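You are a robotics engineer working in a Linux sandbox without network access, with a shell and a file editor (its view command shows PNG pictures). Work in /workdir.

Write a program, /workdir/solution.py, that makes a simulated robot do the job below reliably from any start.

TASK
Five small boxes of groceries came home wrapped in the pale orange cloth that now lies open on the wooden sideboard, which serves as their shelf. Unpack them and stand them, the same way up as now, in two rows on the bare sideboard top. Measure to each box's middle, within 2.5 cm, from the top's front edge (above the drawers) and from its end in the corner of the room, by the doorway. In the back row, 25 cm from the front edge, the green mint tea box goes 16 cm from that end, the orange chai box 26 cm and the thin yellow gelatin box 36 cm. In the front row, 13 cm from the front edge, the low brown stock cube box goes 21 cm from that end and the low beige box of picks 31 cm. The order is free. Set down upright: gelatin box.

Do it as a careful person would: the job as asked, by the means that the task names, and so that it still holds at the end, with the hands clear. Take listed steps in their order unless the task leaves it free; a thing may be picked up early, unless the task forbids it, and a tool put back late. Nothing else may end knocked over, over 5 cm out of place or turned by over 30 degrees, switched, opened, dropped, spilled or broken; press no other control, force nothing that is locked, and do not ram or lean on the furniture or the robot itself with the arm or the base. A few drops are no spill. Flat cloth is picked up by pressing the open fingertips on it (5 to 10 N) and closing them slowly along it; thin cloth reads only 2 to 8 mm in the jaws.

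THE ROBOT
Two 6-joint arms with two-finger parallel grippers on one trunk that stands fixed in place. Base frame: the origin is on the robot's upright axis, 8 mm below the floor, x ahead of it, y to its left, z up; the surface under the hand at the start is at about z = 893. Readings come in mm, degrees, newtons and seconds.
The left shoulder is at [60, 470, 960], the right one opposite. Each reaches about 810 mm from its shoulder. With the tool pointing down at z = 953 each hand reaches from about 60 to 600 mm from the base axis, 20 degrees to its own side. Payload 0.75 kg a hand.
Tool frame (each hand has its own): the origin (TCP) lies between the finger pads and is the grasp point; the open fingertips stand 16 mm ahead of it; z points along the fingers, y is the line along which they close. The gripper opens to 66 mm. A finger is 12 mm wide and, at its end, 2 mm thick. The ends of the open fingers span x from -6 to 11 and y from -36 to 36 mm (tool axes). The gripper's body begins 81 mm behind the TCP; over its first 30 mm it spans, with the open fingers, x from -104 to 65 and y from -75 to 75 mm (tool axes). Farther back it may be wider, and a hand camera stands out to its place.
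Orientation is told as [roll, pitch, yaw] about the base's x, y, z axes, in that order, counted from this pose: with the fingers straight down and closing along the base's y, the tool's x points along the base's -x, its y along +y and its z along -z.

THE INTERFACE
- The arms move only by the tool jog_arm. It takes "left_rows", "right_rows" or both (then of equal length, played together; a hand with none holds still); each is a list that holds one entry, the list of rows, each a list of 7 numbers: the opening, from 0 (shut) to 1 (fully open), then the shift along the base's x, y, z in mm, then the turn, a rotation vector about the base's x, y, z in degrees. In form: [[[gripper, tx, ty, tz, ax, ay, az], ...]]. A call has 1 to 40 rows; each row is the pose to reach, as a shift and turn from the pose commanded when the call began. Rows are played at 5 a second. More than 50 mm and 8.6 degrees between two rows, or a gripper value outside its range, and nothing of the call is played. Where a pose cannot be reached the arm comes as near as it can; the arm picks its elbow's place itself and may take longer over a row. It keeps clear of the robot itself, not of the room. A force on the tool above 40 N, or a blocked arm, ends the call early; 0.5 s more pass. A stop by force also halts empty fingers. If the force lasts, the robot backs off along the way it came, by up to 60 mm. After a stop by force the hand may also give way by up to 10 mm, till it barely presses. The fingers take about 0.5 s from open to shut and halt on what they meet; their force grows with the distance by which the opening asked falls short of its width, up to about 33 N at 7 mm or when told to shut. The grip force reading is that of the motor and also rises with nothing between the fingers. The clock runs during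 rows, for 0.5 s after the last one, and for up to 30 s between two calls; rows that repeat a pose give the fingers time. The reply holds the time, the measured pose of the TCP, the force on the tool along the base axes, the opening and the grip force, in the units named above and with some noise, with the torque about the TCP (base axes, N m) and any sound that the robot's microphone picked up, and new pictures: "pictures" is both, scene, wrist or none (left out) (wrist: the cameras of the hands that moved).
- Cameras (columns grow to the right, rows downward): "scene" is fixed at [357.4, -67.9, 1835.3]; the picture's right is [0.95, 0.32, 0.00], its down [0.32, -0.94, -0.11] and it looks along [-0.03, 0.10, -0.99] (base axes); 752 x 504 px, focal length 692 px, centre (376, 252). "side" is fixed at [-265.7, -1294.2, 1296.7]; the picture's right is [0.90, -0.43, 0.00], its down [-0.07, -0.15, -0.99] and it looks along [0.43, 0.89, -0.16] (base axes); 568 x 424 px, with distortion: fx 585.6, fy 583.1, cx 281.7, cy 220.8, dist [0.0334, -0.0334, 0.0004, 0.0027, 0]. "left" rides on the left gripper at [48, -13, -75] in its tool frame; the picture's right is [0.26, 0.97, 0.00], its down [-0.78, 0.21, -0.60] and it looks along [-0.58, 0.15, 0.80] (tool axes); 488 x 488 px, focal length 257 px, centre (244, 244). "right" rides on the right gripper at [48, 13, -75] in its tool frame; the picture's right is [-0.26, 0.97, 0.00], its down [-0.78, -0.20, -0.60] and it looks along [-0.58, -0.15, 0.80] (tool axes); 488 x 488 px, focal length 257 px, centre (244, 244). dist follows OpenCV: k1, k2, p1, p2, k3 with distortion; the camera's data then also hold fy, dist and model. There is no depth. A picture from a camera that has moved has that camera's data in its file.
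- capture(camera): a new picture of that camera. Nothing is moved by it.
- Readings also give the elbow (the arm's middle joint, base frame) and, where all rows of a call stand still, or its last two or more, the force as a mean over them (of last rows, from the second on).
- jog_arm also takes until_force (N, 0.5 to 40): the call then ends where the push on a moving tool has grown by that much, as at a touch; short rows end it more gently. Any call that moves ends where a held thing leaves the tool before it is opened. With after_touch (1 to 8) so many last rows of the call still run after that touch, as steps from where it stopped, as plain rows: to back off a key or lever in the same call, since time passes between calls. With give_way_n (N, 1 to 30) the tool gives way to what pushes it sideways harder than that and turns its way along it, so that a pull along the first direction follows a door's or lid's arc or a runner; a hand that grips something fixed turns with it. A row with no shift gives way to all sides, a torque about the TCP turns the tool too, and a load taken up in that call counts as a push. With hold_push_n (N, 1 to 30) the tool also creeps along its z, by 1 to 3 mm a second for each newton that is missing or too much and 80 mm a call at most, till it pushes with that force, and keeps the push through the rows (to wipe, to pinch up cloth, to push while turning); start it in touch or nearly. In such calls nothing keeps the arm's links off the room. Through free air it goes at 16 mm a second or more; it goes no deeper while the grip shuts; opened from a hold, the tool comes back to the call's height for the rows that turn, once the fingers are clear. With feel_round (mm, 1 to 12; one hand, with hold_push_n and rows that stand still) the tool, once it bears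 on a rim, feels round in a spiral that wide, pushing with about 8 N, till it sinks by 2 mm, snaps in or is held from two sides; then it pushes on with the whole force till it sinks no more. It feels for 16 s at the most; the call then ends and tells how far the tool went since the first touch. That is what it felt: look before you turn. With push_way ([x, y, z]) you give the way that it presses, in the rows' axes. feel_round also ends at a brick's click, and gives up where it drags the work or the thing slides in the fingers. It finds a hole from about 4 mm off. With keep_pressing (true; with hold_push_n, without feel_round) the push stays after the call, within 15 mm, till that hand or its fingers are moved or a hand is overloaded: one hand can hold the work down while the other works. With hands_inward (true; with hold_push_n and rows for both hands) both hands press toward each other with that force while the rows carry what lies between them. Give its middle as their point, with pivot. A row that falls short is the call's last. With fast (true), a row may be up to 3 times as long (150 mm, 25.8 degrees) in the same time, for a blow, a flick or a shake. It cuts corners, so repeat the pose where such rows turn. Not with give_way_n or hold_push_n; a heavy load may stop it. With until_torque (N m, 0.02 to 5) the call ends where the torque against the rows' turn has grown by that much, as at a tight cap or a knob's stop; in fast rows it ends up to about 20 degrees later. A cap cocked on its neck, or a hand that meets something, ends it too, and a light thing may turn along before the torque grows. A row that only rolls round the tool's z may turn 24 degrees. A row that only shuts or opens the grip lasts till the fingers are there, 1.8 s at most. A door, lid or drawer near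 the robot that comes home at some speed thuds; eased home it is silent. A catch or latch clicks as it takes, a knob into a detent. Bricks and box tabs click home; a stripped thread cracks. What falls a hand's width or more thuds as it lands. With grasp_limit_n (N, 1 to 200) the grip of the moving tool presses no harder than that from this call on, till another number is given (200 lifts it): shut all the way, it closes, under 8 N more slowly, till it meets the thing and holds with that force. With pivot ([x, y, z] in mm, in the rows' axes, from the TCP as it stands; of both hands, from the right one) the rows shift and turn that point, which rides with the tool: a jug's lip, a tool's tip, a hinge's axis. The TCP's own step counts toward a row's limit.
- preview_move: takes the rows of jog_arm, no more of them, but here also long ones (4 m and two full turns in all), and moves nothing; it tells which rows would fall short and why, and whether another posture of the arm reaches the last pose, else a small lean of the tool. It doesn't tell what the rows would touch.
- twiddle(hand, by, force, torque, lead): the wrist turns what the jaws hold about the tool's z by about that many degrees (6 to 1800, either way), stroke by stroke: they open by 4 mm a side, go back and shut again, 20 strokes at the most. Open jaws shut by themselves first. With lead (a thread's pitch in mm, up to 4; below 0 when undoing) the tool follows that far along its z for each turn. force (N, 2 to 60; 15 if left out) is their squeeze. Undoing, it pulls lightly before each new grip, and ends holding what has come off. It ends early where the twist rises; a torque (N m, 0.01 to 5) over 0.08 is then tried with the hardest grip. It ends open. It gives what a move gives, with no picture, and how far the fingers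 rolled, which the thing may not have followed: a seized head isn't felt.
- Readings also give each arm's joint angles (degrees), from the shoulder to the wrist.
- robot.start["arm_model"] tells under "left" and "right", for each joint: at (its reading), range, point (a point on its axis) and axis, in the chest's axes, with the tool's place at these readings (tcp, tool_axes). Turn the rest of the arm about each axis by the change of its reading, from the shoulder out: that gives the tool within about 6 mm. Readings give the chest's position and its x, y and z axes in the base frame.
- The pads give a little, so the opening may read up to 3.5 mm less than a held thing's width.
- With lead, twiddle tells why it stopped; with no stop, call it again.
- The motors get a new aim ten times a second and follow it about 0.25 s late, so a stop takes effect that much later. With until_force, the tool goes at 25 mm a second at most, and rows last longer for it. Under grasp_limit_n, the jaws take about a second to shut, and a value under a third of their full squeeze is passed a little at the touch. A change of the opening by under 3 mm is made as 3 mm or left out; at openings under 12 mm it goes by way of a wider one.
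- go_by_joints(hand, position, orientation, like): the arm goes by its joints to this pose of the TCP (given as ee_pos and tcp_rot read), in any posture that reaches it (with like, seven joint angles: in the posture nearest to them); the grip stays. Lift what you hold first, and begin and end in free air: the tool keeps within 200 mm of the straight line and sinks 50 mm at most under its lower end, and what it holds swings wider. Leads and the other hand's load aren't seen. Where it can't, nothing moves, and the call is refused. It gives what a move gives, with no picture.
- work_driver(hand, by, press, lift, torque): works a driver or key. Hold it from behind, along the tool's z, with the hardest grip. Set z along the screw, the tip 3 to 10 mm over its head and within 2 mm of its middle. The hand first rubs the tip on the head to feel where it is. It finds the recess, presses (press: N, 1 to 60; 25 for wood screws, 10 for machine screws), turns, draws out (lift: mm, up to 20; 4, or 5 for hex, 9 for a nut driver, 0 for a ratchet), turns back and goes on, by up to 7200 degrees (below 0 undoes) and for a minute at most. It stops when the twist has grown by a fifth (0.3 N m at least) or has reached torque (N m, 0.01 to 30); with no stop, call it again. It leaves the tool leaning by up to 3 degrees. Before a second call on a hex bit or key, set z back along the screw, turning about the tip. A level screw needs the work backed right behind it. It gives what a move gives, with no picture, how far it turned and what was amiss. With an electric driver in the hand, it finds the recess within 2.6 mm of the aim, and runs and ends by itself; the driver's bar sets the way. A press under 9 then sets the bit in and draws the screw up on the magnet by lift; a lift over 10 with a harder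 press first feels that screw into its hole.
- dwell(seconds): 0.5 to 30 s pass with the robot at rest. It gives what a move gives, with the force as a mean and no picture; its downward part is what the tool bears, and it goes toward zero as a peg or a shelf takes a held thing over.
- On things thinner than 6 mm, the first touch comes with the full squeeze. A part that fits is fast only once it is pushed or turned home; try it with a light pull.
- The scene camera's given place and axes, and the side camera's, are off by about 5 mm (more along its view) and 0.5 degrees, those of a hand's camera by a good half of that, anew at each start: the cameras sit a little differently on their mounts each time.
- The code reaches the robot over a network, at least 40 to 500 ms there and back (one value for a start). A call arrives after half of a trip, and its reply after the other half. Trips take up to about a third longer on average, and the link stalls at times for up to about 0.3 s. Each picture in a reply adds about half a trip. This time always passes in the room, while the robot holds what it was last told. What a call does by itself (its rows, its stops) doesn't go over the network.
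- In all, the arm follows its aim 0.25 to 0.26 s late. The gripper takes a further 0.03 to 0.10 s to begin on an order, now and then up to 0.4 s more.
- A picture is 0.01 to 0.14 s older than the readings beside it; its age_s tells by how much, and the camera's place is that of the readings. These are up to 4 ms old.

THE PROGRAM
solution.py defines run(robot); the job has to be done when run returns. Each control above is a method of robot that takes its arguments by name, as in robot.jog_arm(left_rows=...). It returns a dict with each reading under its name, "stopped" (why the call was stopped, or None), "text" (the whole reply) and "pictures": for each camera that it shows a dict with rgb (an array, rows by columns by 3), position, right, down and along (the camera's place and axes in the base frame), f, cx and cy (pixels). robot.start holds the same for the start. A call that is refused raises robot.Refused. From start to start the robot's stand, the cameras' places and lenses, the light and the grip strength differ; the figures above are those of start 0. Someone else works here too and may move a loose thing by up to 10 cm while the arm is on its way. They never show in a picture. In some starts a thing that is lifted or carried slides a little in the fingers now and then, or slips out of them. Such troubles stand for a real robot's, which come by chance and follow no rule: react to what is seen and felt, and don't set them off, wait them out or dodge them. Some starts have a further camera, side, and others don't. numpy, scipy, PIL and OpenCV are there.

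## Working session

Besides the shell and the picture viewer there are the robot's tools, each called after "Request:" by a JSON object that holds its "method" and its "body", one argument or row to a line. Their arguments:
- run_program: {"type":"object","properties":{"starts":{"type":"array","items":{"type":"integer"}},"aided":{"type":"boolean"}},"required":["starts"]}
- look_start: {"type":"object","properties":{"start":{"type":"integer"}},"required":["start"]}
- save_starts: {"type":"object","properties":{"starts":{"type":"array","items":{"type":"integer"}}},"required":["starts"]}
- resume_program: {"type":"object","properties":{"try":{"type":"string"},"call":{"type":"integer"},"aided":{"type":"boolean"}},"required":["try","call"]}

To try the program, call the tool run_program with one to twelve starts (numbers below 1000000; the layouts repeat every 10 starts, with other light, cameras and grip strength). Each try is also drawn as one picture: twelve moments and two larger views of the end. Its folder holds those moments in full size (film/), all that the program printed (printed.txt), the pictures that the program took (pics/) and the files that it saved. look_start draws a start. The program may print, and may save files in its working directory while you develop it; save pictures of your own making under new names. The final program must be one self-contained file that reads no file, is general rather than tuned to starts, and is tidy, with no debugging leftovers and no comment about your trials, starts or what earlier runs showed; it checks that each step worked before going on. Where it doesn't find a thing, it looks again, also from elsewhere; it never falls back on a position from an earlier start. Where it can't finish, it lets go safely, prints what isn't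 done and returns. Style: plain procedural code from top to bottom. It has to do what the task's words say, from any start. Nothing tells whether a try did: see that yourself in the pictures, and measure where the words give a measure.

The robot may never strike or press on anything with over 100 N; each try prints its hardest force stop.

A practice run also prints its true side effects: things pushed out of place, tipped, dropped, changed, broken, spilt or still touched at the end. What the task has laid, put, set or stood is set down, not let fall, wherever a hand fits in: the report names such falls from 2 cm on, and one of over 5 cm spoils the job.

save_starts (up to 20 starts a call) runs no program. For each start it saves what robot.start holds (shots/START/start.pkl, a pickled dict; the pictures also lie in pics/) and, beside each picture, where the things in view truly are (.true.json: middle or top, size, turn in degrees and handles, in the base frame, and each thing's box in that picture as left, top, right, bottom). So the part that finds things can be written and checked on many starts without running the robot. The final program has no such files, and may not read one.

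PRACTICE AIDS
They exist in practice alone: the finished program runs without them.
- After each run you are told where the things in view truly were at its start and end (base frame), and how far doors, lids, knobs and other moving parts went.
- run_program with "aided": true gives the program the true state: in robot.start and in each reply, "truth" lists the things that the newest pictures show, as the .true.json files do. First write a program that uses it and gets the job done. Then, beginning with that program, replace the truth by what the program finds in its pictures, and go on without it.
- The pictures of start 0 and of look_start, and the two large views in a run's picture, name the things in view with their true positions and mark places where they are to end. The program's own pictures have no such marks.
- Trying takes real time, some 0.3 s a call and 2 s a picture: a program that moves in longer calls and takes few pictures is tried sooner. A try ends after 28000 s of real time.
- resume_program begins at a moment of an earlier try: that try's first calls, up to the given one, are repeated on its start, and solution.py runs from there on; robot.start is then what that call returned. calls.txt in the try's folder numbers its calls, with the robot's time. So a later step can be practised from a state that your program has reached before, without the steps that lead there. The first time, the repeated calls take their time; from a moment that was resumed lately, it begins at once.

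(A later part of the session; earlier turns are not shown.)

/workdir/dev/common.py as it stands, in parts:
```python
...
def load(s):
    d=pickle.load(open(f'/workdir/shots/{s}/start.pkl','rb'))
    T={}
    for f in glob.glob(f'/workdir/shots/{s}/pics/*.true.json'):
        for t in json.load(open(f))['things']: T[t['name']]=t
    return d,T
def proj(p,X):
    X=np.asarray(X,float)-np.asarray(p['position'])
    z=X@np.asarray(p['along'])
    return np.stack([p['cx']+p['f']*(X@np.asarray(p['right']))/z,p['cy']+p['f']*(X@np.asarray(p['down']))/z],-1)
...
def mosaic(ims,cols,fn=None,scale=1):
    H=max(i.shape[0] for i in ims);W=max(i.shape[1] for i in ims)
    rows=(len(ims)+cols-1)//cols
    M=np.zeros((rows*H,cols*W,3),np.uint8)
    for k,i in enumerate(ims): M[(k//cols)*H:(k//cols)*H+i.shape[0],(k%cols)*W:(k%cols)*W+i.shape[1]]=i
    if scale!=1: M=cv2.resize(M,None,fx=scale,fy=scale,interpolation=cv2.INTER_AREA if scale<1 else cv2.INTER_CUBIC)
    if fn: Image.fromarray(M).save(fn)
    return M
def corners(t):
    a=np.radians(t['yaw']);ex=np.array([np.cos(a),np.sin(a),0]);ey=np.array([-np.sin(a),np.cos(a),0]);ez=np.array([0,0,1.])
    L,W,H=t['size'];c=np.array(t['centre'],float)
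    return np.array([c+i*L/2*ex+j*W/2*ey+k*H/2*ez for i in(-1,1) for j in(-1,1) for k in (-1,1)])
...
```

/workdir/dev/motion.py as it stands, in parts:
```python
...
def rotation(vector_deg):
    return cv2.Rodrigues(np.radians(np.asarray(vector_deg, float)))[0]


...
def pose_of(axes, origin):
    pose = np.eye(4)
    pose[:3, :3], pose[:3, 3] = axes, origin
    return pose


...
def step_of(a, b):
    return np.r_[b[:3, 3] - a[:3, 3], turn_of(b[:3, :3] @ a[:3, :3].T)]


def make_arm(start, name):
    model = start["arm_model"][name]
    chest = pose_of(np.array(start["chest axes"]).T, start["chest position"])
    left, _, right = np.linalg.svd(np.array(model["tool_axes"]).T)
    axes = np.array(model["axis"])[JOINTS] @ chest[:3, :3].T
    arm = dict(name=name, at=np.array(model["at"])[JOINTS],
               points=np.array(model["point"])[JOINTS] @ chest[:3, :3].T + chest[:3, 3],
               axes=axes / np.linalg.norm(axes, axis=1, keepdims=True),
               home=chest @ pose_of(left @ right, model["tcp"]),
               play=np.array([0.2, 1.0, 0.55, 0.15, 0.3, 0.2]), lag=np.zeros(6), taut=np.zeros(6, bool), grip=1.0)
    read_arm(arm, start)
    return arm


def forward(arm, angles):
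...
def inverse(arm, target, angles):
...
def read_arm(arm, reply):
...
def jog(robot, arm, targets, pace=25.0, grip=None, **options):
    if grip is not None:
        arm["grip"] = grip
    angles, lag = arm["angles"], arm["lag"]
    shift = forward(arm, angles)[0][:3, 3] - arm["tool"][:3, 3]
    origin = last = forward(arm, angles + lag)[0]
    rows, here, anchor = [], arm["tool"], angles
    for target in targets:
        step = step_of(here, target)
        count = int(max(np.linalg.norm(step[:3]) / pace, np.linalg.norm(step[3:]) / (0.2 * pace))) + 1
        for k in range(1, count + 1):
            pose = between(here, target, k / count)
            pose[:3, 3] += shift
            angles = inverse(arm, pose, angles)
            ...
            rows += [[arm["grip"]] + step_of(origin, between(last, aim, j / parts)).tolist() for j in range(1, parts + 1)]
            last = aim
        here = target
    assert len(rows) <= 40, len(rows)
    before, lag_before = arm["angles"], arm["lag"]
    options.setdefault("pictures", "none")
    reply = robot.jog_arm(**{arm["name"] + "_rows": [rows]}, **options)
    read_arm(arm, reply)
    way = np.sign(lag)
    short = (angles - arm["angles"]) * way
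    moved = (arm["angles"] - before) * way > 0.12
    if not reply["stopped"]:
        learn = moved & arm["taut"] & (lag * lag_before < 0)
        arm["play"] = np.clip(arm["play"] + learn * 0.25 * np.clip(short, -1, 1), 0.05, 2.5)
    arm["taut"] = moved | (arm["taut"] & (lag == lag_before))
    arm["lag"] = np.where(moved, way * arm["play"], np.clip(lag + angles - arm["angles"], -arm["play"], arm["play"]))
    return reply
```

```bash
cd /workdir/dev; cat > sysid2.py <<'E'
from motion import *
import pickle,sys
from scipy.optimize import least_squares
np.set_printoptions(precision=2,suppress=True,linewidth=200)
s,L=pickle.load(open('../runs/005_start13/log.pkl','rb'))
a=make_arm(s,'left');T0=a['tool'].copy();Q0=a['angles'].copy()
print(s['left_tcp_rot'],s['left_ee_pos'],Q0)
calls=[]
for k,r in L:
    if 'left_rows' not in k: continue
    read_arm(a,r);calls.append((k['left_rows'][0],a['angles'].copy(),a['tool'].copy()))
def sim(x,verbose=False):
    C=pose_of(rotation(x[3:6])@T0[:3,:3],T0[:3,3]+x[:3]);qc=Q0.copy();q=Q0.copy();res=[];ce=[]
    for rows,qm,tool in calls:
        for row in rows:
            P=pose_of(rotation(row[4:])@C[:3,:3],C[:3,3]+row[1:4]);qc=inverse(a,P,qc)
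            g=forward(a,qc)[0][:3,3];rad=np.hypot(g[0]-60,g[1]-470)/500-1
            d=np.abs(x[6:12]);b=x[12:18].copy();b[1]+=x[18]*rad;d[1]+=x[19]*rad
            q=np.clip(q,qc+b-d,qc+b+d)
        C=P;res.append(qm-q);ce.append(step_of(forward(a,q)[0],forward(a,qm)[0]));q=qm.copy()
    return (np.array(res),np.array(ce)) if verbose else np.array(res).ravel()
x=np.r_[np.zeros(6),[.22,1.3,.55,.15,.3,.2],[-.4,1.3,-.5,1,.8,-.2],0,0]
o=least_squares(sim,x,diff_step=None,x_scale=1,loss='soft_l1',f_scale=.1,max_nfev=12,jac=lambda x:np.array([(sim(x+.02*e)-sim(x-.02*e))/.04 for e in np.eye(len(x))]).T)
print(o.x[:6],o.x[6:12],o.x[12:18],o.x[18:]);r,c=sim(o.x,True);print(r.std(0),c.std(0));print(np.c_[r,c][24:52])
E
time python3 sysid2.py
```

```text
[0.2, 0.7, 0.0] [405.6, 334.7, 1076.5] [21.37  2.87 83.4   0.08 94.52 21.3 ]
[ -1.46   0.86   5.6   -0.9   -0.79 -19.99] [0.18 1.18 0.49 0.2  0.24 0.17] [-0.01  1.38  0.34 -0.06 -0.37 19.99] [1.42 0.66]
[0.07 0.16 0.26 0.16 0.2  0.15] [0.55 0.53 0.94 0.17 0.17 0.13]
[[-0.    0.1  -0.21  0.01  0.02  0.08  0.41 -0.39  0.15 -0.06 -0.05  0.08]
 [-0.05  0.1  -0.11  0.    0.09 -0.13  0.36  0.23 -0.31  0.05  0.04 -0.09]
 [-0.09  0.   -0.15 -0.12  0.23 -0.03  0.33  1.14  0.47  0.13 -0.03 -0.05]
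 [ 0.05 -0.32  0.68 -0.1  -0.25  0.02 -1.04  0.42 -0.79  0.15  0.09  0.1 ]
 [ 0.09  0.18 -0.27 -0.24  0.06  0.14  0.34 -0.41 -0.62  0.19 -0.08  0.02]
 [-0.02  0.13 -0.26 -0.11  0.27 -0.12  0.14  0.43 -0.21  0.15 -0.04 -0.2 ]
 [-0.04  0.04 -0.06 -0.08 -0.02 -0.13  0.62  0.45 -0.15  0.05 -0.15 -0.05]
 [ 0.04 -0.06  0.06 -0.11 -0.04 -0.1  -0.16 -0.02  0.14  0.08 -0.14 -0.09]
 [ 0.1  -0.28  0.3  -0.29 -0.07  0.15 -0.79  0.25  0.6   0.23 -0.09  0.1 ]
 [ 0.01  0.06 -0.15 -0.01 -0.03 -0.19  0.4  -0.25  0.29 -0.05 -0.22 -0.15]
 [ 0.11 -0.04 -0.04 -0.35  0.18  0.19 -0.66  0.17 -0.06  0.34 -0.01 -0.  ]
 [ 0.09 -0.31  0.63 -0.28 -0.38  0.16 -0.53  0.28 -0.81  0.22 -0.03  0.26]
 [ 0.02  0.02 -0.1  -0.09  0.21  0.15 -0.39  0.28  0.07  0.14  0.11  0.02]
 [ 0.07  0.19 -0.22 -0.21  0.09  0.36  0.19 -0.27 -1.12  0.21  0.15  0.21]
 [ 0.12 -0.05  0.04 -0.21 -0.2  -0.05  0.03 -0.67  0.13  0.08 -0.29 -0.04]
 [ 0.03 -0.02 -0.02 -0.04 -0.1   0.01  0.19 -0.31  0.36 -0.04 -0.12  0.04]
 [-0.02  0.21 -0.4  -0.16  0.32  0.29  0.33  0.58 -0.32  0.21  0.15  0.13]
 [ 0.1   0.5  -0.35 -0.26  0.28  0.07 -0.02 -0.35 -3.81  0.43  0.25 -0.15]
 [ 0.06  0.21 -0.3  -0.08  0.15 -0.06 -0.   -0.54 -0.6   0.1  -0.04 -0.18]
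 [ 0.02  0.07 -0.04 -0.03 -0.    0.28  0.08 -0.17 -0.56  0.04  0.19  0.21]
 [-0.15 -0.26  0.76  0.31 -0.31 -0.19 -0.17  0.84 -1.1  -0.17  0.26  0.06]
 [-0.01  0.04 -0.   -0.19 -0.03  0.23  0.46  0.45 -0.74  0.18  0.06  0.23]
 [-0.09 -0.26  0.34  0.04 -0.25 -0.14  0.4   0.77  0.88 -0.12 -0.17  0.08]
 [-0.06  0.02  0.02 -0.12  0.02  0.03  0.56  0.82 -0.58  0.13  0.02  0.11]
 [-0.03  0.04 -0.42  0.21  0.15 -0.01  0.12 -0.44  2.34 -0.3  -0.13 -0.09]
 [-0.01 -0.61  0.88 -0.13 -0.93 -0.31  1.07 -0.01  1.75 -0.28 -0.65  0.18]
 [ 0.01 -0.01  0.15  0.03 -0.14 -0.1   0.01 -0.22 -0.63 -0.03 -0.02 -0.03]
 [ 0.08 -0.06  0.1  -0.34 -0.09  0.05  0.12  0.18 -0.55  0.28 -0.16  0.07]]
real	1m13.441s
user	1m14.372s
sys	0m0.088s
```

```bash
cd /workdir; python3 - <<'E'
s=open('dev/motion.py').read()
s=s.replace("play=np.array([0.2, 1.0, 0.55, 0.15, 0.3, 0.2]), lag","play=PLAY.copy(), doubt=np.diag((0.2 * PLAY) ** 2), lag")
s=s.replace("UP = np","PLAY = np.array([0.18, 1.2, 0.5, 0.18, 0.24, 0.17])\nSAG = np.array([0.0, 1.4, 0.3, 0.0, -0.3, 0.0])\nUP = np")
s=s.replace("forward(arm, angles + lag)","forward(arm, angles + lag - SAG)")
a=s.index("    way = np.sign(lag)")
s=s[:a]+'''    way = np.sign(lag)
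    short = angles - arm["angles"]
    moved = (arm["angles"] - before) * way > 0.12
    if not reply["stopped"] and np.abs(angles - before).max() < 15:
        jacobian = forward(arm, angles)[1]
        effect = jacobian * np.where(arm["taut"], way - np.sign(lag_before), 0)
        unsure = np.where(arm["taut"], 0.03, arm["play"]) ** 2
        noise = np.diag(np.array([1.0, 1.0, 1.5, 0.3, 0.3, 0.3]) ** 2) + jacobian * unsure @ jacobian.T
        doubt = arm["doubt"] + np.diag((0.02 * PLAY) ** 2)
        gain = doubt @ effect.T @ np.linalg.inv(effect @ doubt @ effect.T + noise)
        arm["play"] = np.clip(arm["play"] + gain @ jacobian @ short, 0.4 * PLAY, 2 * PLAY)
        arm["doubt"] = doubt - gain @ effect @ doubt
    arm["taut"] = moved | (arm["taut"] & (lag == lag_before))
    arm["lag"] = np.where(arm["taut"], way * arm["play"], np.clip(lag + short, -arm["play"], arm["play"]))
    return reply
'''
open('dev/motion.py','w').write(s)
E
cp runs/004_start13/solution.py solution.py
```

```text
(no output)
```

Request:
{"method": "run_program", "body": {
  "starts": [10,13,16],
  "aided": true
}}

```text
start 10: the program ran to its end; ended at 43 s after 25 calls; force stops 0; side effects: none; picture: runs/006_start10/film.png
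truly, at the start (base frame, mm): mint tea box middle [394.0, 25.0, 928.0], turned 84.0 degrees; sideboard top top [446.0, -184.0, 893.0], turned -96.0 degrees; chai box middle [380.0, -115.0, 928.0], turned 84.0 degrees; gelatin box middle [513.0, 12.0, 938.0], turned 84.0 degrees; stock cubes box middle [499.0, -127.0, 913.0], turned 84.0 degrees; picks box middle [456.0, -52.0, 913.0], turned 84.0 degrees; microfibre cloth middle [456.0, -52.0, 896.0], its own corners [[558.0, -161.0, 896.0], [567.0, 43.0, 897.0], [361.0, 52.0, 896.0], [352.0, -152.0, 896.0]], 100% lying open; batteries drawer middle [404.0, -72.0, 760.0], slid to 0.0 (shut 0.0, open 260.0); matches drawer middle [425.0, 142.0, 760.0], slid to 0.0 (shut 0.0, open 260.0); key dish middle [429.0, -353.0, 911.0], turned 84.0 degrees; bulbs drawer middle [382.0, -285.0, 760.0], slid to 0.0 (shut 0.0, open 260.0); tealights drawer middle [446.0, 356.0, 760.0], slid to 0.0 (shut 0.0, open 260.0)
truly, at the end (base frame, mm): mint tea box middle [394.0, 25.0, 928.0], turned 84.0 degrees; sideboard top top [446.0, -184.0, 893.0], turned -96.0 degrees; chai box middle [380.0, -115.0, 928.0], turned 84.0 degrees; gelatin box middle [513.0, 12.0, 938.0], turned 84.0 degrees; stock cubes box middle [499.0, -127.0, 913.0], turned 84.0 degrees; picks box middle [456.0, -52.0, 913.0], turned 84.0 degrees; microfibre cloth middle [456.0, -52.0, 896.0], its own corners [[558.0, -161.0, 896.0], [567.0, 43.0, 897.0], [361.0, 52.0, 896.0], [352.0, -152.0, 896.0]], 100% lying open; key dish middle [429.0, -353.0, 911.0], turned 84.0 degrees; air fryer plug middle [596.0, -480.0, 1058.0], turned -96.0 degrees; air fryer cord middle [571.0, -560.0, 923.0]
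truly, parts that move: batteries drawer slides from 0 (shut) to 260 (open) mm: 0 at the start, 0 to 0 on the way, 0 at the end; matches drawer slides from 0 (shut) to 260 (open) mm: 0 at the start, 0 to 0 on the way, 0 at the end; bulbs drawer slides from 0 (shut) to 260 (open) mm: 0 at the start, 0 to 0 on the way, 0 at the end; tealights drawer slides from 0 (shut) to 260 (open) mm: 0 at the start, 0 to 0 on the way, 0 at the end; air fryer temperature dial turns from 0 (shut) to 270 (open) degrees: 0 at the start, 0 to 0 on the way, 0 at the end; pegs drawer slides from 0 (shut) to 260 (open) mm: 0 at the start, 0 to 0 on the way, 0 at the end; stamps drawer slides from 0 (shut) to 260 (open) mm: 0 at the start, 0 to 0 on the way, 0 at the end; keys drawer slides from 0 (shut) to 260 (open) mm: 0 at the start, 0 to 0 on the way, 0 at the end
63 -0.25] play [0.18 1.2  0.5  0.18 0.24 0.17] q4 99 F 14 
park left err [-0.2   2.5   0.7  -0.38 -0.61  0.12] play [0.18 1.2  0.5  0.18 0.24 0.17] q4 99 F 15 
mid left err [-0.65 -2.77 -3.5   0.68  0.67  0.09] play [0.18 1.2  0.5  0.18 0.24 0.17] q4 66 F 21 
survey left err [ 1.04  2.42 -1.8   4.21 -5.58 18.58] play [0.18 1.2  0.5  0.18 0.24 0.17] q4 41 F 26 
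mid left err [-0.95 -0.07  0.2   0.13 -0.08 -0.04] play [0.18 1.2  0.5  0.18 0.24 0.17] q4 67 F 24 
mint 110 left err [ 0.52  0.33 -1.53  0.15 -0.03  0.23] play [0.18 1.2  0.5  0.18 0.24 0.17] q4 43 F 9 
mint 50 left err [-0.06  1.97 -2.21  0.09  0.3  -0.08] play [0.18 1.2  0.39 0.18 0.24 0.17] q4 54 F 8 
rnd left err [-0.11  0.06 -2.78  0.25  0.33 -0.21] play [0.18 1.2  0.45 0.18 0.23 0.17] q4 52 F 26 
rnd left err [ 0.69  0.27  0.49  0.27 -0.18  0.38] play [0.16 1.19 0.46 0.19 0.23 0.18] q4 55 F 29 
rnd left err [-0.22  1.23  2.43 -0.39 -0.05 -0.18] play [0.17 1.27 0.46 0.19 0.22 0.18] q4 51 F 26 
rnd left err [-1.64 -2.07 -1.55  0.09 -0.2   0.15] play [0.17 1.27 0.46 0.19 0.22 0.18] q4 51 F 4 
rnd left err [ 0.1   1.32 -1.04  0.22  0.43 -0.08] play [0.16 1.3  0.47 0.19 0.24 0.18] q4 52 F 28 
rnd left err [-0.53 -1.33  1.38 -0.13 -0.43  0.09] play [0.15 1.32 0.46 0.19 0.25 0.17] q4 50 F 27 
rnd left err [-0.4   1.07 -0.11  0.14  0.36 -0.  ] play [0.15 1.32 0.44 0.19 0.25 0.17] q4 51 F 26 
rnd left err [ 1.31 -0.52 -0.49  0.08 -0.34 -0.05] play [0.15 1.31 0.42 0.2  0.23 0.17] q4 50 F 25 
up left err [ 0.62  0.33 -0.73 -0.17  0.27  0.28] play [0.15 1.31 0.42 0.2  0.23 0.17] q4 35 F 31 
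gelat110 left err [ 1.03 -1.19  1.29  0.26 -0.33  0.15] play [0.15 1.31 0.42 0.2  0.23 0.17] q4 45 F 27 
gelat55 left err [-1.04 -0.75 -1.1  -0.26  0.15 -0.38] play [0.13 1.31 0.42 0.19 0.23 0.17] q4 44 F 29 
goal left err [ 0.37 -0.48  2.6  -0.77  0.1  -0.01] play [0.13 1.31 0.42 0.19 0.23 0.17] q4 43 F 10 
park left err [ 1.    5.3   7.8  -0.88 -0.82 -0.12] play [0.13 1.31 0.42 0.19 0.23 0.17] q4 98 F 9 
chai 110 right err [-2.    3.7  -6.   -1.11  0.77  0.43] play [0.18 1.2  0.5  0.18 0.24 0.17] q4 52 F 26 
chai 50 right err [ 0.7   1.    0.7  -0.2   0.21 -0.06] play [0.18 1.24 0.54 0.18 0.24 0.17] q4 66 F 25 
up right err [ 0.6   0.3  -1.    0.25 -0.17 -0.12] play [0.18 1.22 0.52 0.18 0.25 0.17] q4 54 F 25 
stock140 right err [-0.06 -1.62 -1.44 -0.51  0.18  0.02] play [0.18 1.22 0.52 0.18 0.25 0.17] q4 43 F 28 
stock90 right err [ 0.88  2.55 -7.33  0.19  0.39  0.01] play [0.16 1.17 0.42 0.18 0.21 0.17] q4 53 F 13

start 13: the program ran to its end; ended at 53 s after 25 calls; force stops 0; side effects: none; picture: runs/006_start13/film.png
truly, at the start (base frame, mm): mint tea box middle [418.0, 63.0, 923.0], turned 93.0 degrees; sideboard top top [500.0, -135.0, 888.0], turned -87.0 degrees; chai box middle [424.0, -77.0, 923.0], turned 93.0 degrees; gelatin box middle [538.0, 69.0, 933.0], turned 93.0 degrees; stock cubes box middle [544.0, -71.0, 908.0], turned 93.0 degrees; picks box middle [491.0, -4.0, 908.0], turned 93.0 degrees; microfibre cloth middle [491.0, -4.0, 891.0], its own corners [[608.0, -96.0, 891.0], [586.0, 107.0, 892.0], [381.0, 86.0, 891.0], [403.0, -118.0, 891.0]], 100% lying open; tealights drawer middle [421.0, 398.0, 754.0], slid to 0.0 (shut 0.0, open 260.0); batteries drawer middle [441.0, -31.0, 754.0], slid to 0.0 (shut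 0.0, open 260.0); matches drawer middle [431.0, 184.0, 754.0], slid to 0.0 (shut 0.0, open 260.0); key dish middle [508.0, -305.0, 906.0], turned 93.0 degrees; bulbs drawer middle [452.0, -245.0, 754.0], slid to 0.0 (shut 0.0, open 260.0)
truly, at the end (base frame, mm): mint tea box middle [418.0, 63.0, 923.0], turned 93.0 degrees; sideboard top top [500.0, -135.0, 888.0], turned -87.0 degrees; chai box middle [424.0, -77.0, 923.0], turned 93.0 degrees; gelatin box middle [538.0, 69.0, 933.0], turned 93.0 degrees; stock cubes box middle [544.0, -71.0, 908.0], turned 93.0 degrees; picks box middle [491.0, -4.0, 908.0], turned 93.0 degrees; microfibre cloth middle [491.0, -4.0, 891.0], its own corners [[608.0, -96.0, 891.0], [586.0, 107.0, 892.0], [381.0, 86.0, 891.0], [403.0, -118.0, 891.0]], 100% lying open; key dish middle [508.0, -305.0, 906.0], turned 93.0 degrees; batteries drawer middle [441.0, -31.0, 754.0], slid to 0.0 (shut 0.0, open 260.0); air fryer plug middle [692.0, -406.0, 1053.0], turned -87.0 degrees; matches drawer middle [431.0, 184.0, 754.0], slid to 0.0 (shut 0.0, open 260.0); air fryer cord middle [679.0, -489.0, 917.0]
truly, parts that move: tealights drawer slides from 0 (shut) to 260 (open) mm: 0 at the start, 0 to 0 on the way, 0 at the end; batteries drawer slides from 0 (shut) to 260 (open) mm: 0 at the start, 0 to 0 on the way, 0 at the end; matches drawer slides from 0 (shut) to 260 (open) mm: 0 at the start, 0 to 0 on the way, 0 at the end; bulbs drawer slides from 0 (shut) to 260 (open) mm: 0 at the start, 0 to 0 on the way, 0 at the end; pegs drawer slides from 0 (shut) to 260 (open) mm: 0 at the start, 0 to 0 on the way, 0 at the end; stamps drawer slides from 0 (shut) to 260 (open) mm: 0 at the start, 0 to 0 on the way, 0 at the end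; air fryer temperature dial turns from 0 (shut) to 270 (open) degrees: 0 at the start, 0 to 0 on the way, 0 at the end; keys drawer slides from 0 (shut) to 260 (open) mm: 0 at the start, 0 to 0 on the way, 0 at the end
0.23 -0.44] play [0.18 1.2  0.5  0.18 0.24 0.17] q4 99 F 14 
park left err [ 2.5   1.8  -2.6   0.15 -0.34  0.32] play [0.18 1.2  0.5  0.18 0.24 0.17] q4 99 F 14 
mid left err [-3.58 -1.76 -0.8   0.01  0.33 -0.52] play [0.18 1.2  0.5  0.18 0.24 0.17] q4 77 F 18 
survey left err [ 1.78  0.01 -1.4   0.63 -0.71  2.34] play [0.18 1.2  0.5  0.18 0.24 0.17] q4 50 F 26 
mid left err [-0.98  1.14  2.4   0.05 -0.02 -0.35] play [0.18 1.2  0.5  0.18 0.24 0.17] q4 76 F 18 
mint 110 left err [-0.3   0.12 -4.23  0.4   0.04  0.25] play [0.18 1.2  0.5  0.18 0.24 0.17] q4 46 F 28 
mint 50 left err [ 0.45 -0.37  0.96  0.14  0.39 -0.14] play [0.18 1.2  0.52 0.18 0.24 0.17] q4 55 F 7 
rnd left err [ 1.12 -0.67 -1.42 -0.01 -0.04 -0.08] play [0.18 1.28 0.48 0.18 0.26 0.17] q4 54 F 8 
rnd left err [ 0.12  0.13  1.25 -0.   -0.31  0.2 ] play [0.17 1.27 0.51 0.18 0.25 0.17] q4 58 F 27 
rnd left err [ 0.12  1.29 -1.31 -0.18  0.    0.08] play [0.19 1.25 0.53 0.18 0.26 0.17] q4 54 F 26 
rnd left err [ 0.59  0.1  -1.2   0.05  0.34 -0.07] play [0.19 1.25 0.51 0.18 0.25 0.17] q4 53 F 5 
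rnd left err [-1.36 -0.71 -0.58  0.51 -0.14  0.2 ] play [0.2  1.25 0.51 0.19 0.25 0.18] q4 54 F 22 
rnd left err [ 0.81 -0.66  2.44 -0.59 -0.03 -0.08] play [0.2  1.3  0.49 0.19 0.27 0.18] q4 52 F 27 
rnd left err [-0.17 -0.37 -0.25 -0.26 -0.05 -0.5 ] play [0.2  1.3  0.49 0.19 0.26 0.18] q4 54 F 29 
rnd left err [-0.25  0.95 -0.33  0.47  0.03  0.32] play [0.19 1.29 0.5  0.2  0.25 0.18] q4 52 F 27 
up left err [ 0.7  -0.08 -0.33 -0.14  0.03  0.26] play [0.19 1.29 0.5  0.2  0.25 0.19] q4 37 F 31 
gelat110 left err [-0.48 -0.03 -0.69  0.41 -0.11 -0.1 ] play [0.19 1.29 0.5  0.2  0.25 0.19] q4 42 F 26 
gelat55 left err [-0.99 -1.41  0.5  -0.54  0.16 -0.13] play [0.18 1.29 0.51 0.19 0.25 0.18] q4 45 F 9 
goal left err [-0.16  0.82  2.1  -0.18 -0.03  0.19] play [0.18 1.29 0.51 0.19 0.25 0.18] q4 63 F 24 
park left err [ 2.3   2.9   5.9  -1.3  -0.63 -0.22] play [0.18 1.29 0.51 0.19 0.25 0.18] q4 98 F 8 
chai 110 right err [ 1.2   2.88 -6.73 -1.11  0.44  0.32] play [0.18 1.2  0.5  0.18 0.24 0.17] q4 44 F 29 
chai 50 right err [-0.85  0.27 -0.44 -0.5   0.38  0.44] play [0.16 1.25 0.49 0.18 0.24 0.17] q4 56 F 28 
up right err [-0.4  -0.22 -0.43  0.25  0.04 -0.03] play [0.16 1.26 0.49 0.18 0.24 0.17] q4 46 F 29 
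stock140 right err [-0.01 -0.72 -0.96 -0.29  0.12 -0.34] play [0.16 1.26 0.49 0.18 0.24 0.17] q4 44 F 30 
stock90 right err [-0.27  1.03 -1.41  0.    0.43  0.1 ] play [0.15 1.24 0.45 0.18 0.24 0.17] q4 47 F 8

start 16: the program ran to its end; ended at 43 s after 25 calls; force stops 0; side effects: none; picture: runs/006_start16/film.png
truly, at the start (base frame, mm): mint tea box middle [407.0, 112.0, 913.0], turned 93.0 degrees; sideboard top top [490.0, -86.0, 878.0], turned -87.0 degrees; chai box middle [415.0, -28.0, 913.0], turned 93.0 degrees; gelatin box middle [527.0, 118.0, 923.0], turned 93.0 degrees; stock cubes box middle [534.0, -21.0, 898.0], turned 93.0 degrees; picks box middle [481.0, 46.0, 898.0], turned 93.0 degrees; microfibre cloth middle [481.0, 46.0, 881.0], its own corners [[598.0, -46.0, 881.0], [575.0, 157.0, 882.0], [370.0, 134.0, 881.0], [393.0, -69.0, 881.0]], 100% lying open; key dish middle [500.0, -256.0, 896.0], turned 93.0 degrees; batteries drawer middle [432.0, 18.0, 744.0], slid to 0.0 (shut 0.0, open 260.0); bulbs drawer middle [443.0, -196.0, 744.0], slid to 0.0 (shut 0.0, open 260.0); tealights drawer middle [408.0, 447.0, 744.0], slid to 0.0 (shut 0.0, open 260.0); matches drawer middle [420.0, 233.0, 744.0], slid to 0.0 (shut 0.0, open 260.0)
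truly, at the end (base frame, mm): mint tea box middle [407.0, 112.0, 913.0], turned 93.0 degrees; sideboard top top [490.0, -86.0, 878.0], turned -87.0 degrees; chai box middle [415.0, -28.0, 913.0], turned 93.0 degrees; gelatin box middle [527.0, 118.0, 923.0], turned 93.0 degrees; stock cubes box middle [534.0, -21.0, 898.0], turned 93.0 degrees; picks box middle [481.0, 46.0, 898.0], turned 93.0 degrees; microfibre cloth middle [481.0, 46.0, 881.0], its own corners [[598.0, -46.0, 881.0], [575.0, 157.0, 882.0], [370.0, 134.0, 881.0], [393.0, -69.0, 881.0]], 100% lying open; key dish middle [500.0, -256.0, 896.0], turned 93.0 degrees; bulbs drawer middle [443.0, -196.0, 744.0], slid to 0.0 (shut 0.0, open 260.0); batteries drawer middle [432.0, 18.0, 744.0], slid to 0.0 (shut 0.0, open 260.0); air fryer plug middle [684.0, -356.0, 1043.0], turned -87.0 degrees; air fryer cord middle [672.0, -439.0, 907.0]; pencils drawer middle [455.0, -410.0, 744.0], slid to 0.0 (shut 0.0, open 260.0); buttons drawer middle [443.0, -196.0, 595.0], slid to 0.0 (shut 0.0, open 260.0); matches drawer middle [420.0, 233.0, 744.0], slid to 0.0 (shut 0.0, open 260.0); pegs drawer middle [432.0, 18.0, 595.0], slid to 0.0 (shut 0.0, open 260.0)
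truly, parts that move: batteries drawer slides from 0 (shut) to 260 (open) mm: 0 at the start, 0 to 0 on the way, 0 at the end; bulbs drawer slides from 0 (shut) to 260 (open) mm: 0 at the start, 0 to 0 on the way, 0 at the end; tealights drawer slides from 0 (shut) to 260 (open) mm: 0 at the start, 0 to 0 on the way, 0 at the end; matches drawer slides from 0 (shut) to 260 (open) mm: 0 at the start, 0 to 0 on the way, 0 at the end; pegs drawer slides from 0 (shut) to 260 (open) mm: 0 at the start, 0 to 0 on the way, 0 at the end; stamps drawer slides from 0 (shut) to 260 (open) mm: 0 at the start, 0 to 0 on the way, 0 at the end; air fryer temperature dial turns from 0 (shut) to 270 (open) degrees: 0 at the start, 0 to 0 on the way, 0 at the end; keys drawer slides from 0 (shut) to 260 (open) mm: 0 at the start, 0 to 0 on the way, 0 at the end
28 -0.25] play [0.18 1.2  0.5  0.18 0.24 0.17] q4 99 F 13 
park left err [ 4.    0.   -3.1   0.54 -0.15  0.26] play [0.18 1.2  0.5  0.18 0.24 0.17] q4 98 F 11 
mid left err [-0.08 -3.16 -2.9   0.37  0.19 -0.27] play [0.18 1.2  0.5  0.18 0.24 0.17] q4 87 F 14 
survey left err [ 0.98  0.81  0.2  -0.07 -0.31  0.41] play [0.18 1.2  0.5  0.18 0.24 0.17] q4 64 F 19 
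mid left err [-3.08  0.84  3.5  -0.33 -0.58 -0.46] play [0.18 1.2  0.5  0.18 0.24 0.17] q4 87 F 16 
mint 110 left err [ 2.2   1.4  -4.1   0.52  0.72  0.18] play [0.18 1.2  0.5  0.18 0.24 0.17] q4 47 F 24 
mint 50 left err [ 0.5  -2.    0.6   0.17  0.21  0.04] play [0.18 1.26 0.56 0.18 0.24 0.17] q4 60 F 24 
rnd left err [-0.47  0.2   0.59 -0.38 -0.18 -0.01] play [0.18 1.24 0.54 0.18 0.24 0.17] q4 60 F 8 
rnd left err [ 0.63 -0.29 -0.84  0.12 -0.07  0.  ] play [0.18 1.24 0.53 0.19 0.23 0.17] q4 62 F 25 
rnd left err [-0.27 -0.34 -0.6   0.09  0.   -0.16] play [0.17 1.22 0.54 0.18 0.23 0.17] q4 58 F 21 
rnd left err [-0.4   0.27 -2.88  0.29  0.1   0.14] play [0.17 1.2  0.49 0.18 0.21 0.17] q4 59 F 4 
rnd left err [-0.65  0.66  1.23 -0.08  0.17 -0.04] play [0.17 1.17 0.49 0.18 0.23 0.17] q4 59 F 15 
rnd left err [ 0.92 -0.29  2.55 -0.4  -0.14  0.08] play [0.17 1.22 0.47 0.18 0.23 0.16] q4 57 F 22 
rnd left err [-0.96  0.01  0.36  0.03  0.21 -0.07] play [0.17 1.21 0.46 0.18 0.23 0.16] q4 58 F 24 
rnd left err [ 0.66  0.02 -0.92  0.27 -0.28 -0.17] play [0.17 1.2  0.45 0.19 0.23 0.16] q4 56 F 23 
up left err [ 0.1   0.4  -0.4  -0.11 -0.2   0.19] play [0.17 1.2  0.45 0.19 0.23 0.16] q4 41 F 26 
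gelat110 left err [ 0.74  0.52 -1.69  0.28  0.26  0.1 ] play [0.17 1.2  0.45 0.19 0.23 0.16] q4 41 F 26 
gelat55 left err [ 0.07 -0.04 -1.75 -0.3   0.11 -0.21] play [0.17 1.19 0.44 0.2  0.22 0.16] q4 50 F 7 
goal left err [-1.66 -1.28  6.   -0.26 -0.03 -0.11] play [0.17 1.19 0.44 0.2  0.22 0.16] q4 72 F 19 
park left err [ 2.3   2.4  -1.6  -0.21  0.04  0.13] play [0.17 1.19 0.44 0.2  0.22 0.16] q4 99 F 13 
chai 110 right err [ 0.31  3.57 -5.83 -1.3   0.51  0.23] play [0.18 1.2  0.5  0.18 0.24 0.17] q4 39 F 29 
chai 50 right err [-1.13 -1.12 -2.51 -0.69  0.75  0.16] play [0.18 1.32 0.44 0.18 0.24 0.17] q4 51 F 31 
up right err [ 1.01 -0.13  0.87  0.33 -0.45  0.25] play [0.17 1.28 0.37 0.18 0.26 0.18] q4 43 F 8 
stock140 right err [-0.5   0.95 -0.94 -0.56  0.02 -0.4 ] play [0.17 1.28 0.37 0.18 0.26 0.18] q4 51 F 26 
stock90 right err [-0.95 -0.66  0.12  0.42  0.38  0.35] play [0.17 1.29 0.37 0.18 0.26 0.18] q4 50 F 25
```

```bash
cd /workdir
cd dev; python3 -c "
from common import *
ims=[]
for s in (10,16):
  T,L=pickle.load(open(f'../runs/006_start{s}/log.pkl','rb'))
  for tag,h,tool,q,r in L:
    if tag=='survey': print(q)
    if h in r['pictures'] and tag in('survey','mint 50','gelat55','goal','chai 50','stock90'):
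        p=r['pictures'][h];im=p['rgb'].copy()
        for n,t in T.items():
            if n.endswith('box'): 
                for q in proj(p,corners(t)[1::2]): cv2.circle(im,tuple(int(x) for x in np.clip(q,-99,999)),2,(255,0,0),-1)
        cv2.putText(im,tag,(5,20),0,.7,(255,255,0),2);ims.append(im)
mosaic(ims,4,'../v/a.png',scale=.85)
"

```

```text
[  31.09953702   33.13991339   40.51280851   17.10169542  125.45587415
 -127.70000107]
[  22.01183574   21.38177465   64.02014286   14.41652592  120.95142702
 -150.09998048]
```

View /workdir/v/a.png

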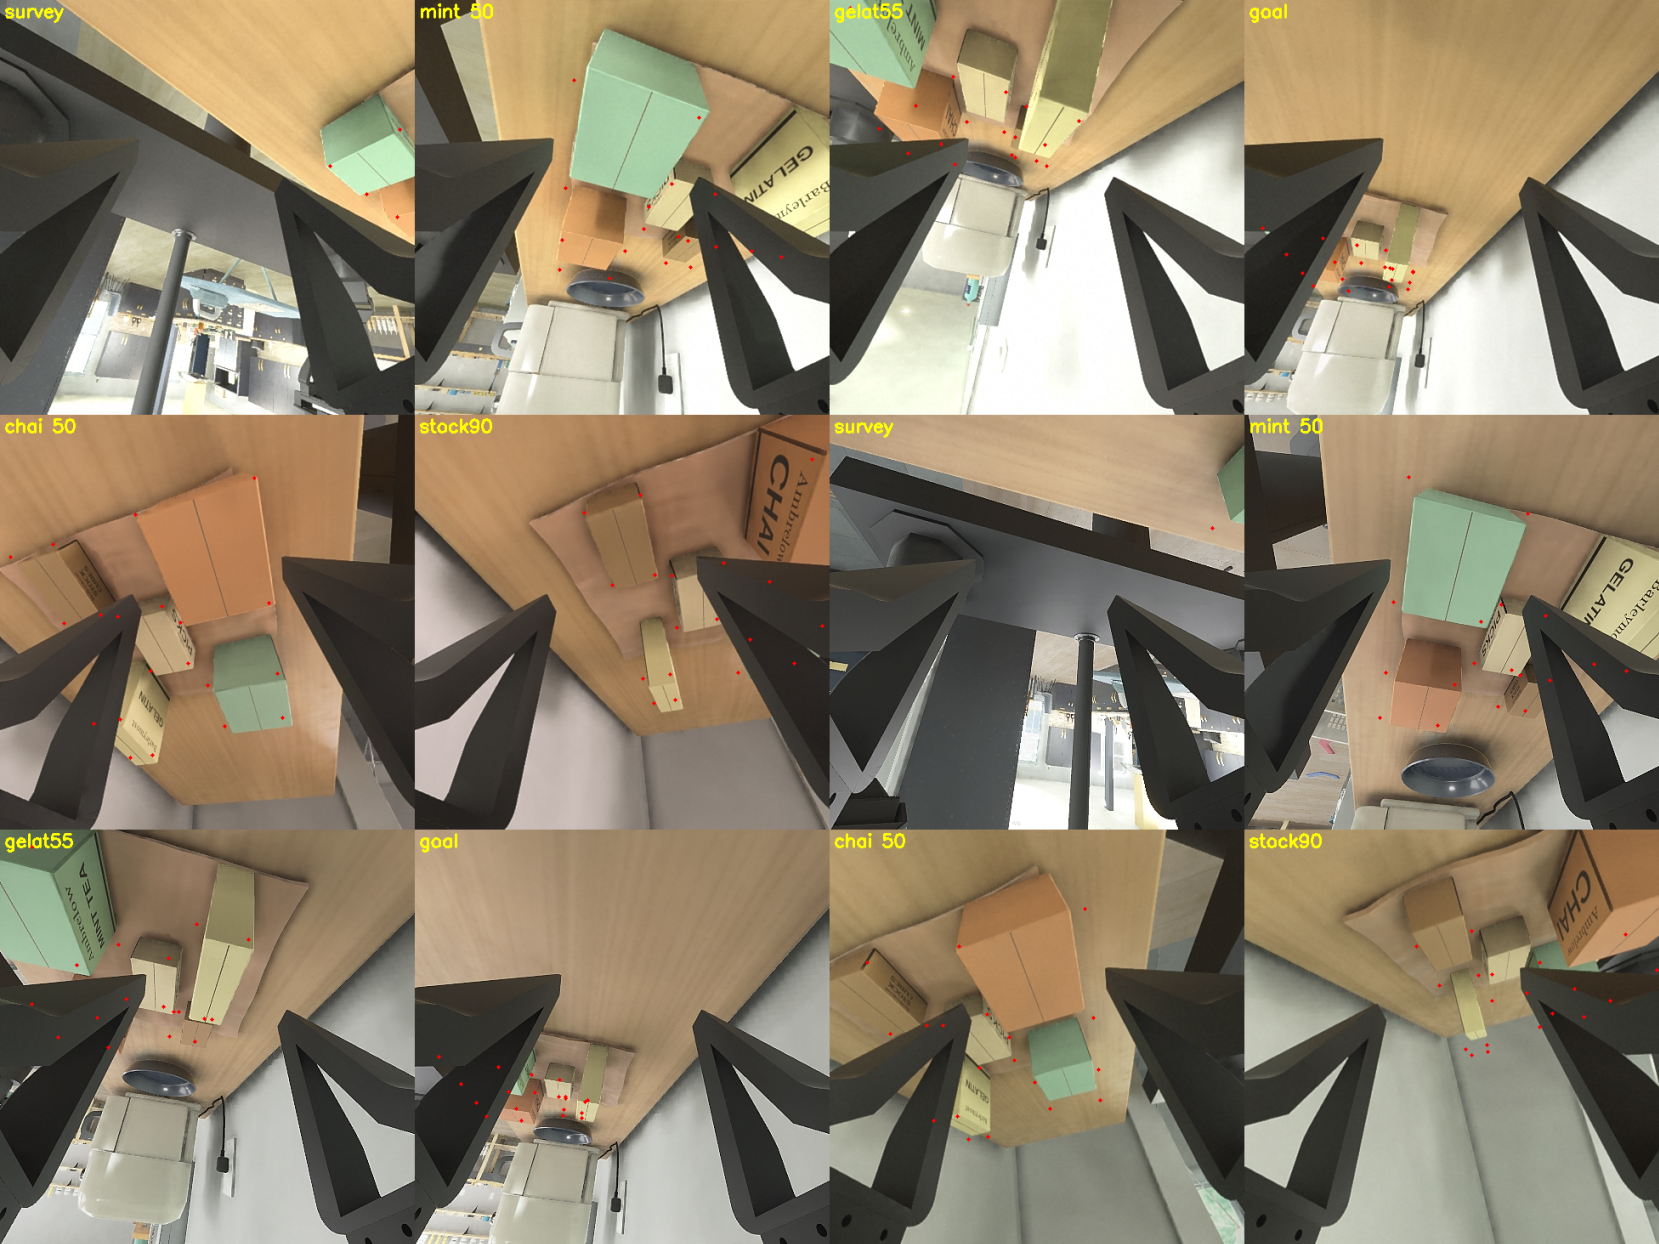

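```bash
cd /workdir/dev; python3 -c "
from common import *
ims=[]
T,L=pickle.load(open(f'../runs/006_start10/log.pkl','rb'))
D={t:r for t,h,_,q,r in L}
z=lambda im,x,y,w,k: cv2.resize(im[y:y+w,x:x+w],None,fx=k,fy=k,interpolation=cv2.INTER_CUBIC)
ims.append(z(D['mint 50']['pictures']['left']['rgb'],120,20,260,2.2))
ims.append(z(D['chai 50']['pictures']['right']['rgb'],110,50,260,2.2))
ims.append(z(D['park']['pictures']['scene']['rgb'],240,150,143,4))
T,L=pickle.load(open(f'../runs/006_start13/log.pkl','rb'))
D={t:r for t,h,_,q,r in L}
ims.append(z(D['mint 50']['pictures']['left']['rgb'],120,20,260,2.2))
ims.append(z(D['chai 50']['pictures']['right']['rgb'],110,20,260,2.2))
p=D['park']['pictures']['scene'];c=proj(p,T['picks box']['centre']).astype(int)
ims.append(z(p['rgb'],c[0]-95,c[1]-95,190,3))
mosaic(ims,3,'../v/a.png')
"

```

```text
(no output)
```

View /workdir/v/a.png

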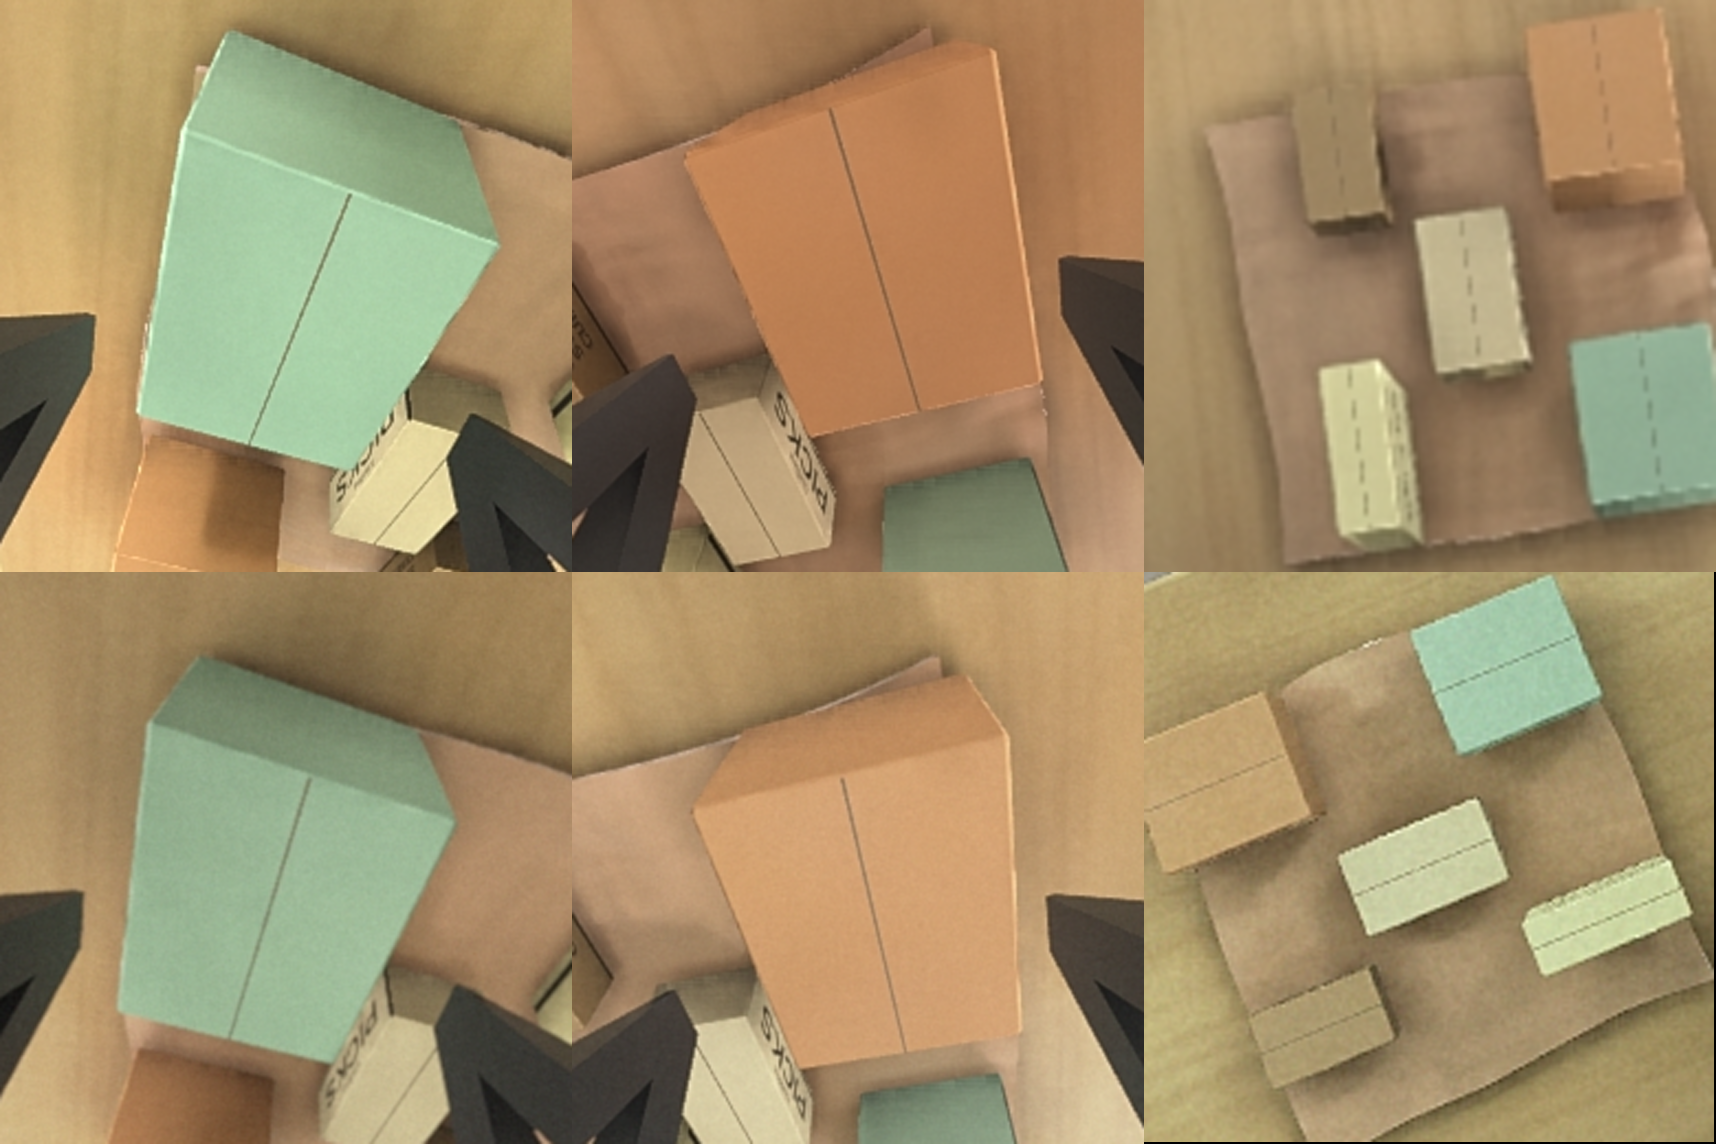

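```bash
cd /workdir/dev; cat > fing.py <<'E'
from common import *
from motion import *
np.set_printoptions(precision=3,suppress=True,linewidth=200)
def campose(p): return pose_of(np.array([p['right'],p['down'],p['along']]).T,p['position'])
for h in('left','right'):
    M=[]
    for s in range(20):
        d,T=load(s);a=make_arm(d,h);M.append(np.linalg.inv(a['tool'])@campose(d['pictures'][h]))
    print(np.mean(M,0),np.std(M,0).max(0))
    if h=='left': ML=np.mean(M,0)
L=pickle.load(open('../runs/002_start0/log.pkl','rb'))
ims=[]
for tag,h,r in L:
    if tag in('mint140','grip0.5'):
        p=dict(r['pictures']['left']);w=r['left_width']/2
        p.update(position=ML[:3,3],right=ML[:3,0],down=ML[:3,1],along=ML[:3,2])
        im=cv2.resize((255*(p['rgb']/255.)**.55).astype(np.uint8)[120:],None,fx=1.7,fy=1.7,interpolation=cv2.INTER_CUBIC)
        for sg in(-1,1):
            for X in([-6,w,16],[11,w,16],[0,w,0],[11,w+3,16]):
                q=(proj(p,np.array(X)*[1,sg,1])-[0,120]+.5)*1.7
                cv2.circle(im,tuple(q.astype(int)),2,(255,0,0),-1)
        ims.append(im)
mosaic(ims,2,'../v/a.png')
E
python3 fing.py
```

```text
[[  0.256  -0.776  -0.577  48.087]
 [  0.967   0.205   0.153 -12.55 ]
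 [ -0.     -0.597   0.802 -75.315]
 [  0.      0.      0.      1.   ]] [0.001 0.001 0.001 0.174]
[[ -0.256  -0.776  -0.577  48.006]
 [  0.967  -0.205  -0.152  11.162]
 [ -0.     -0.597   0.803 -74.835]
 [  0.      0.      0.      1.   ]] [0.001 0.001 0.001 0.204]
```

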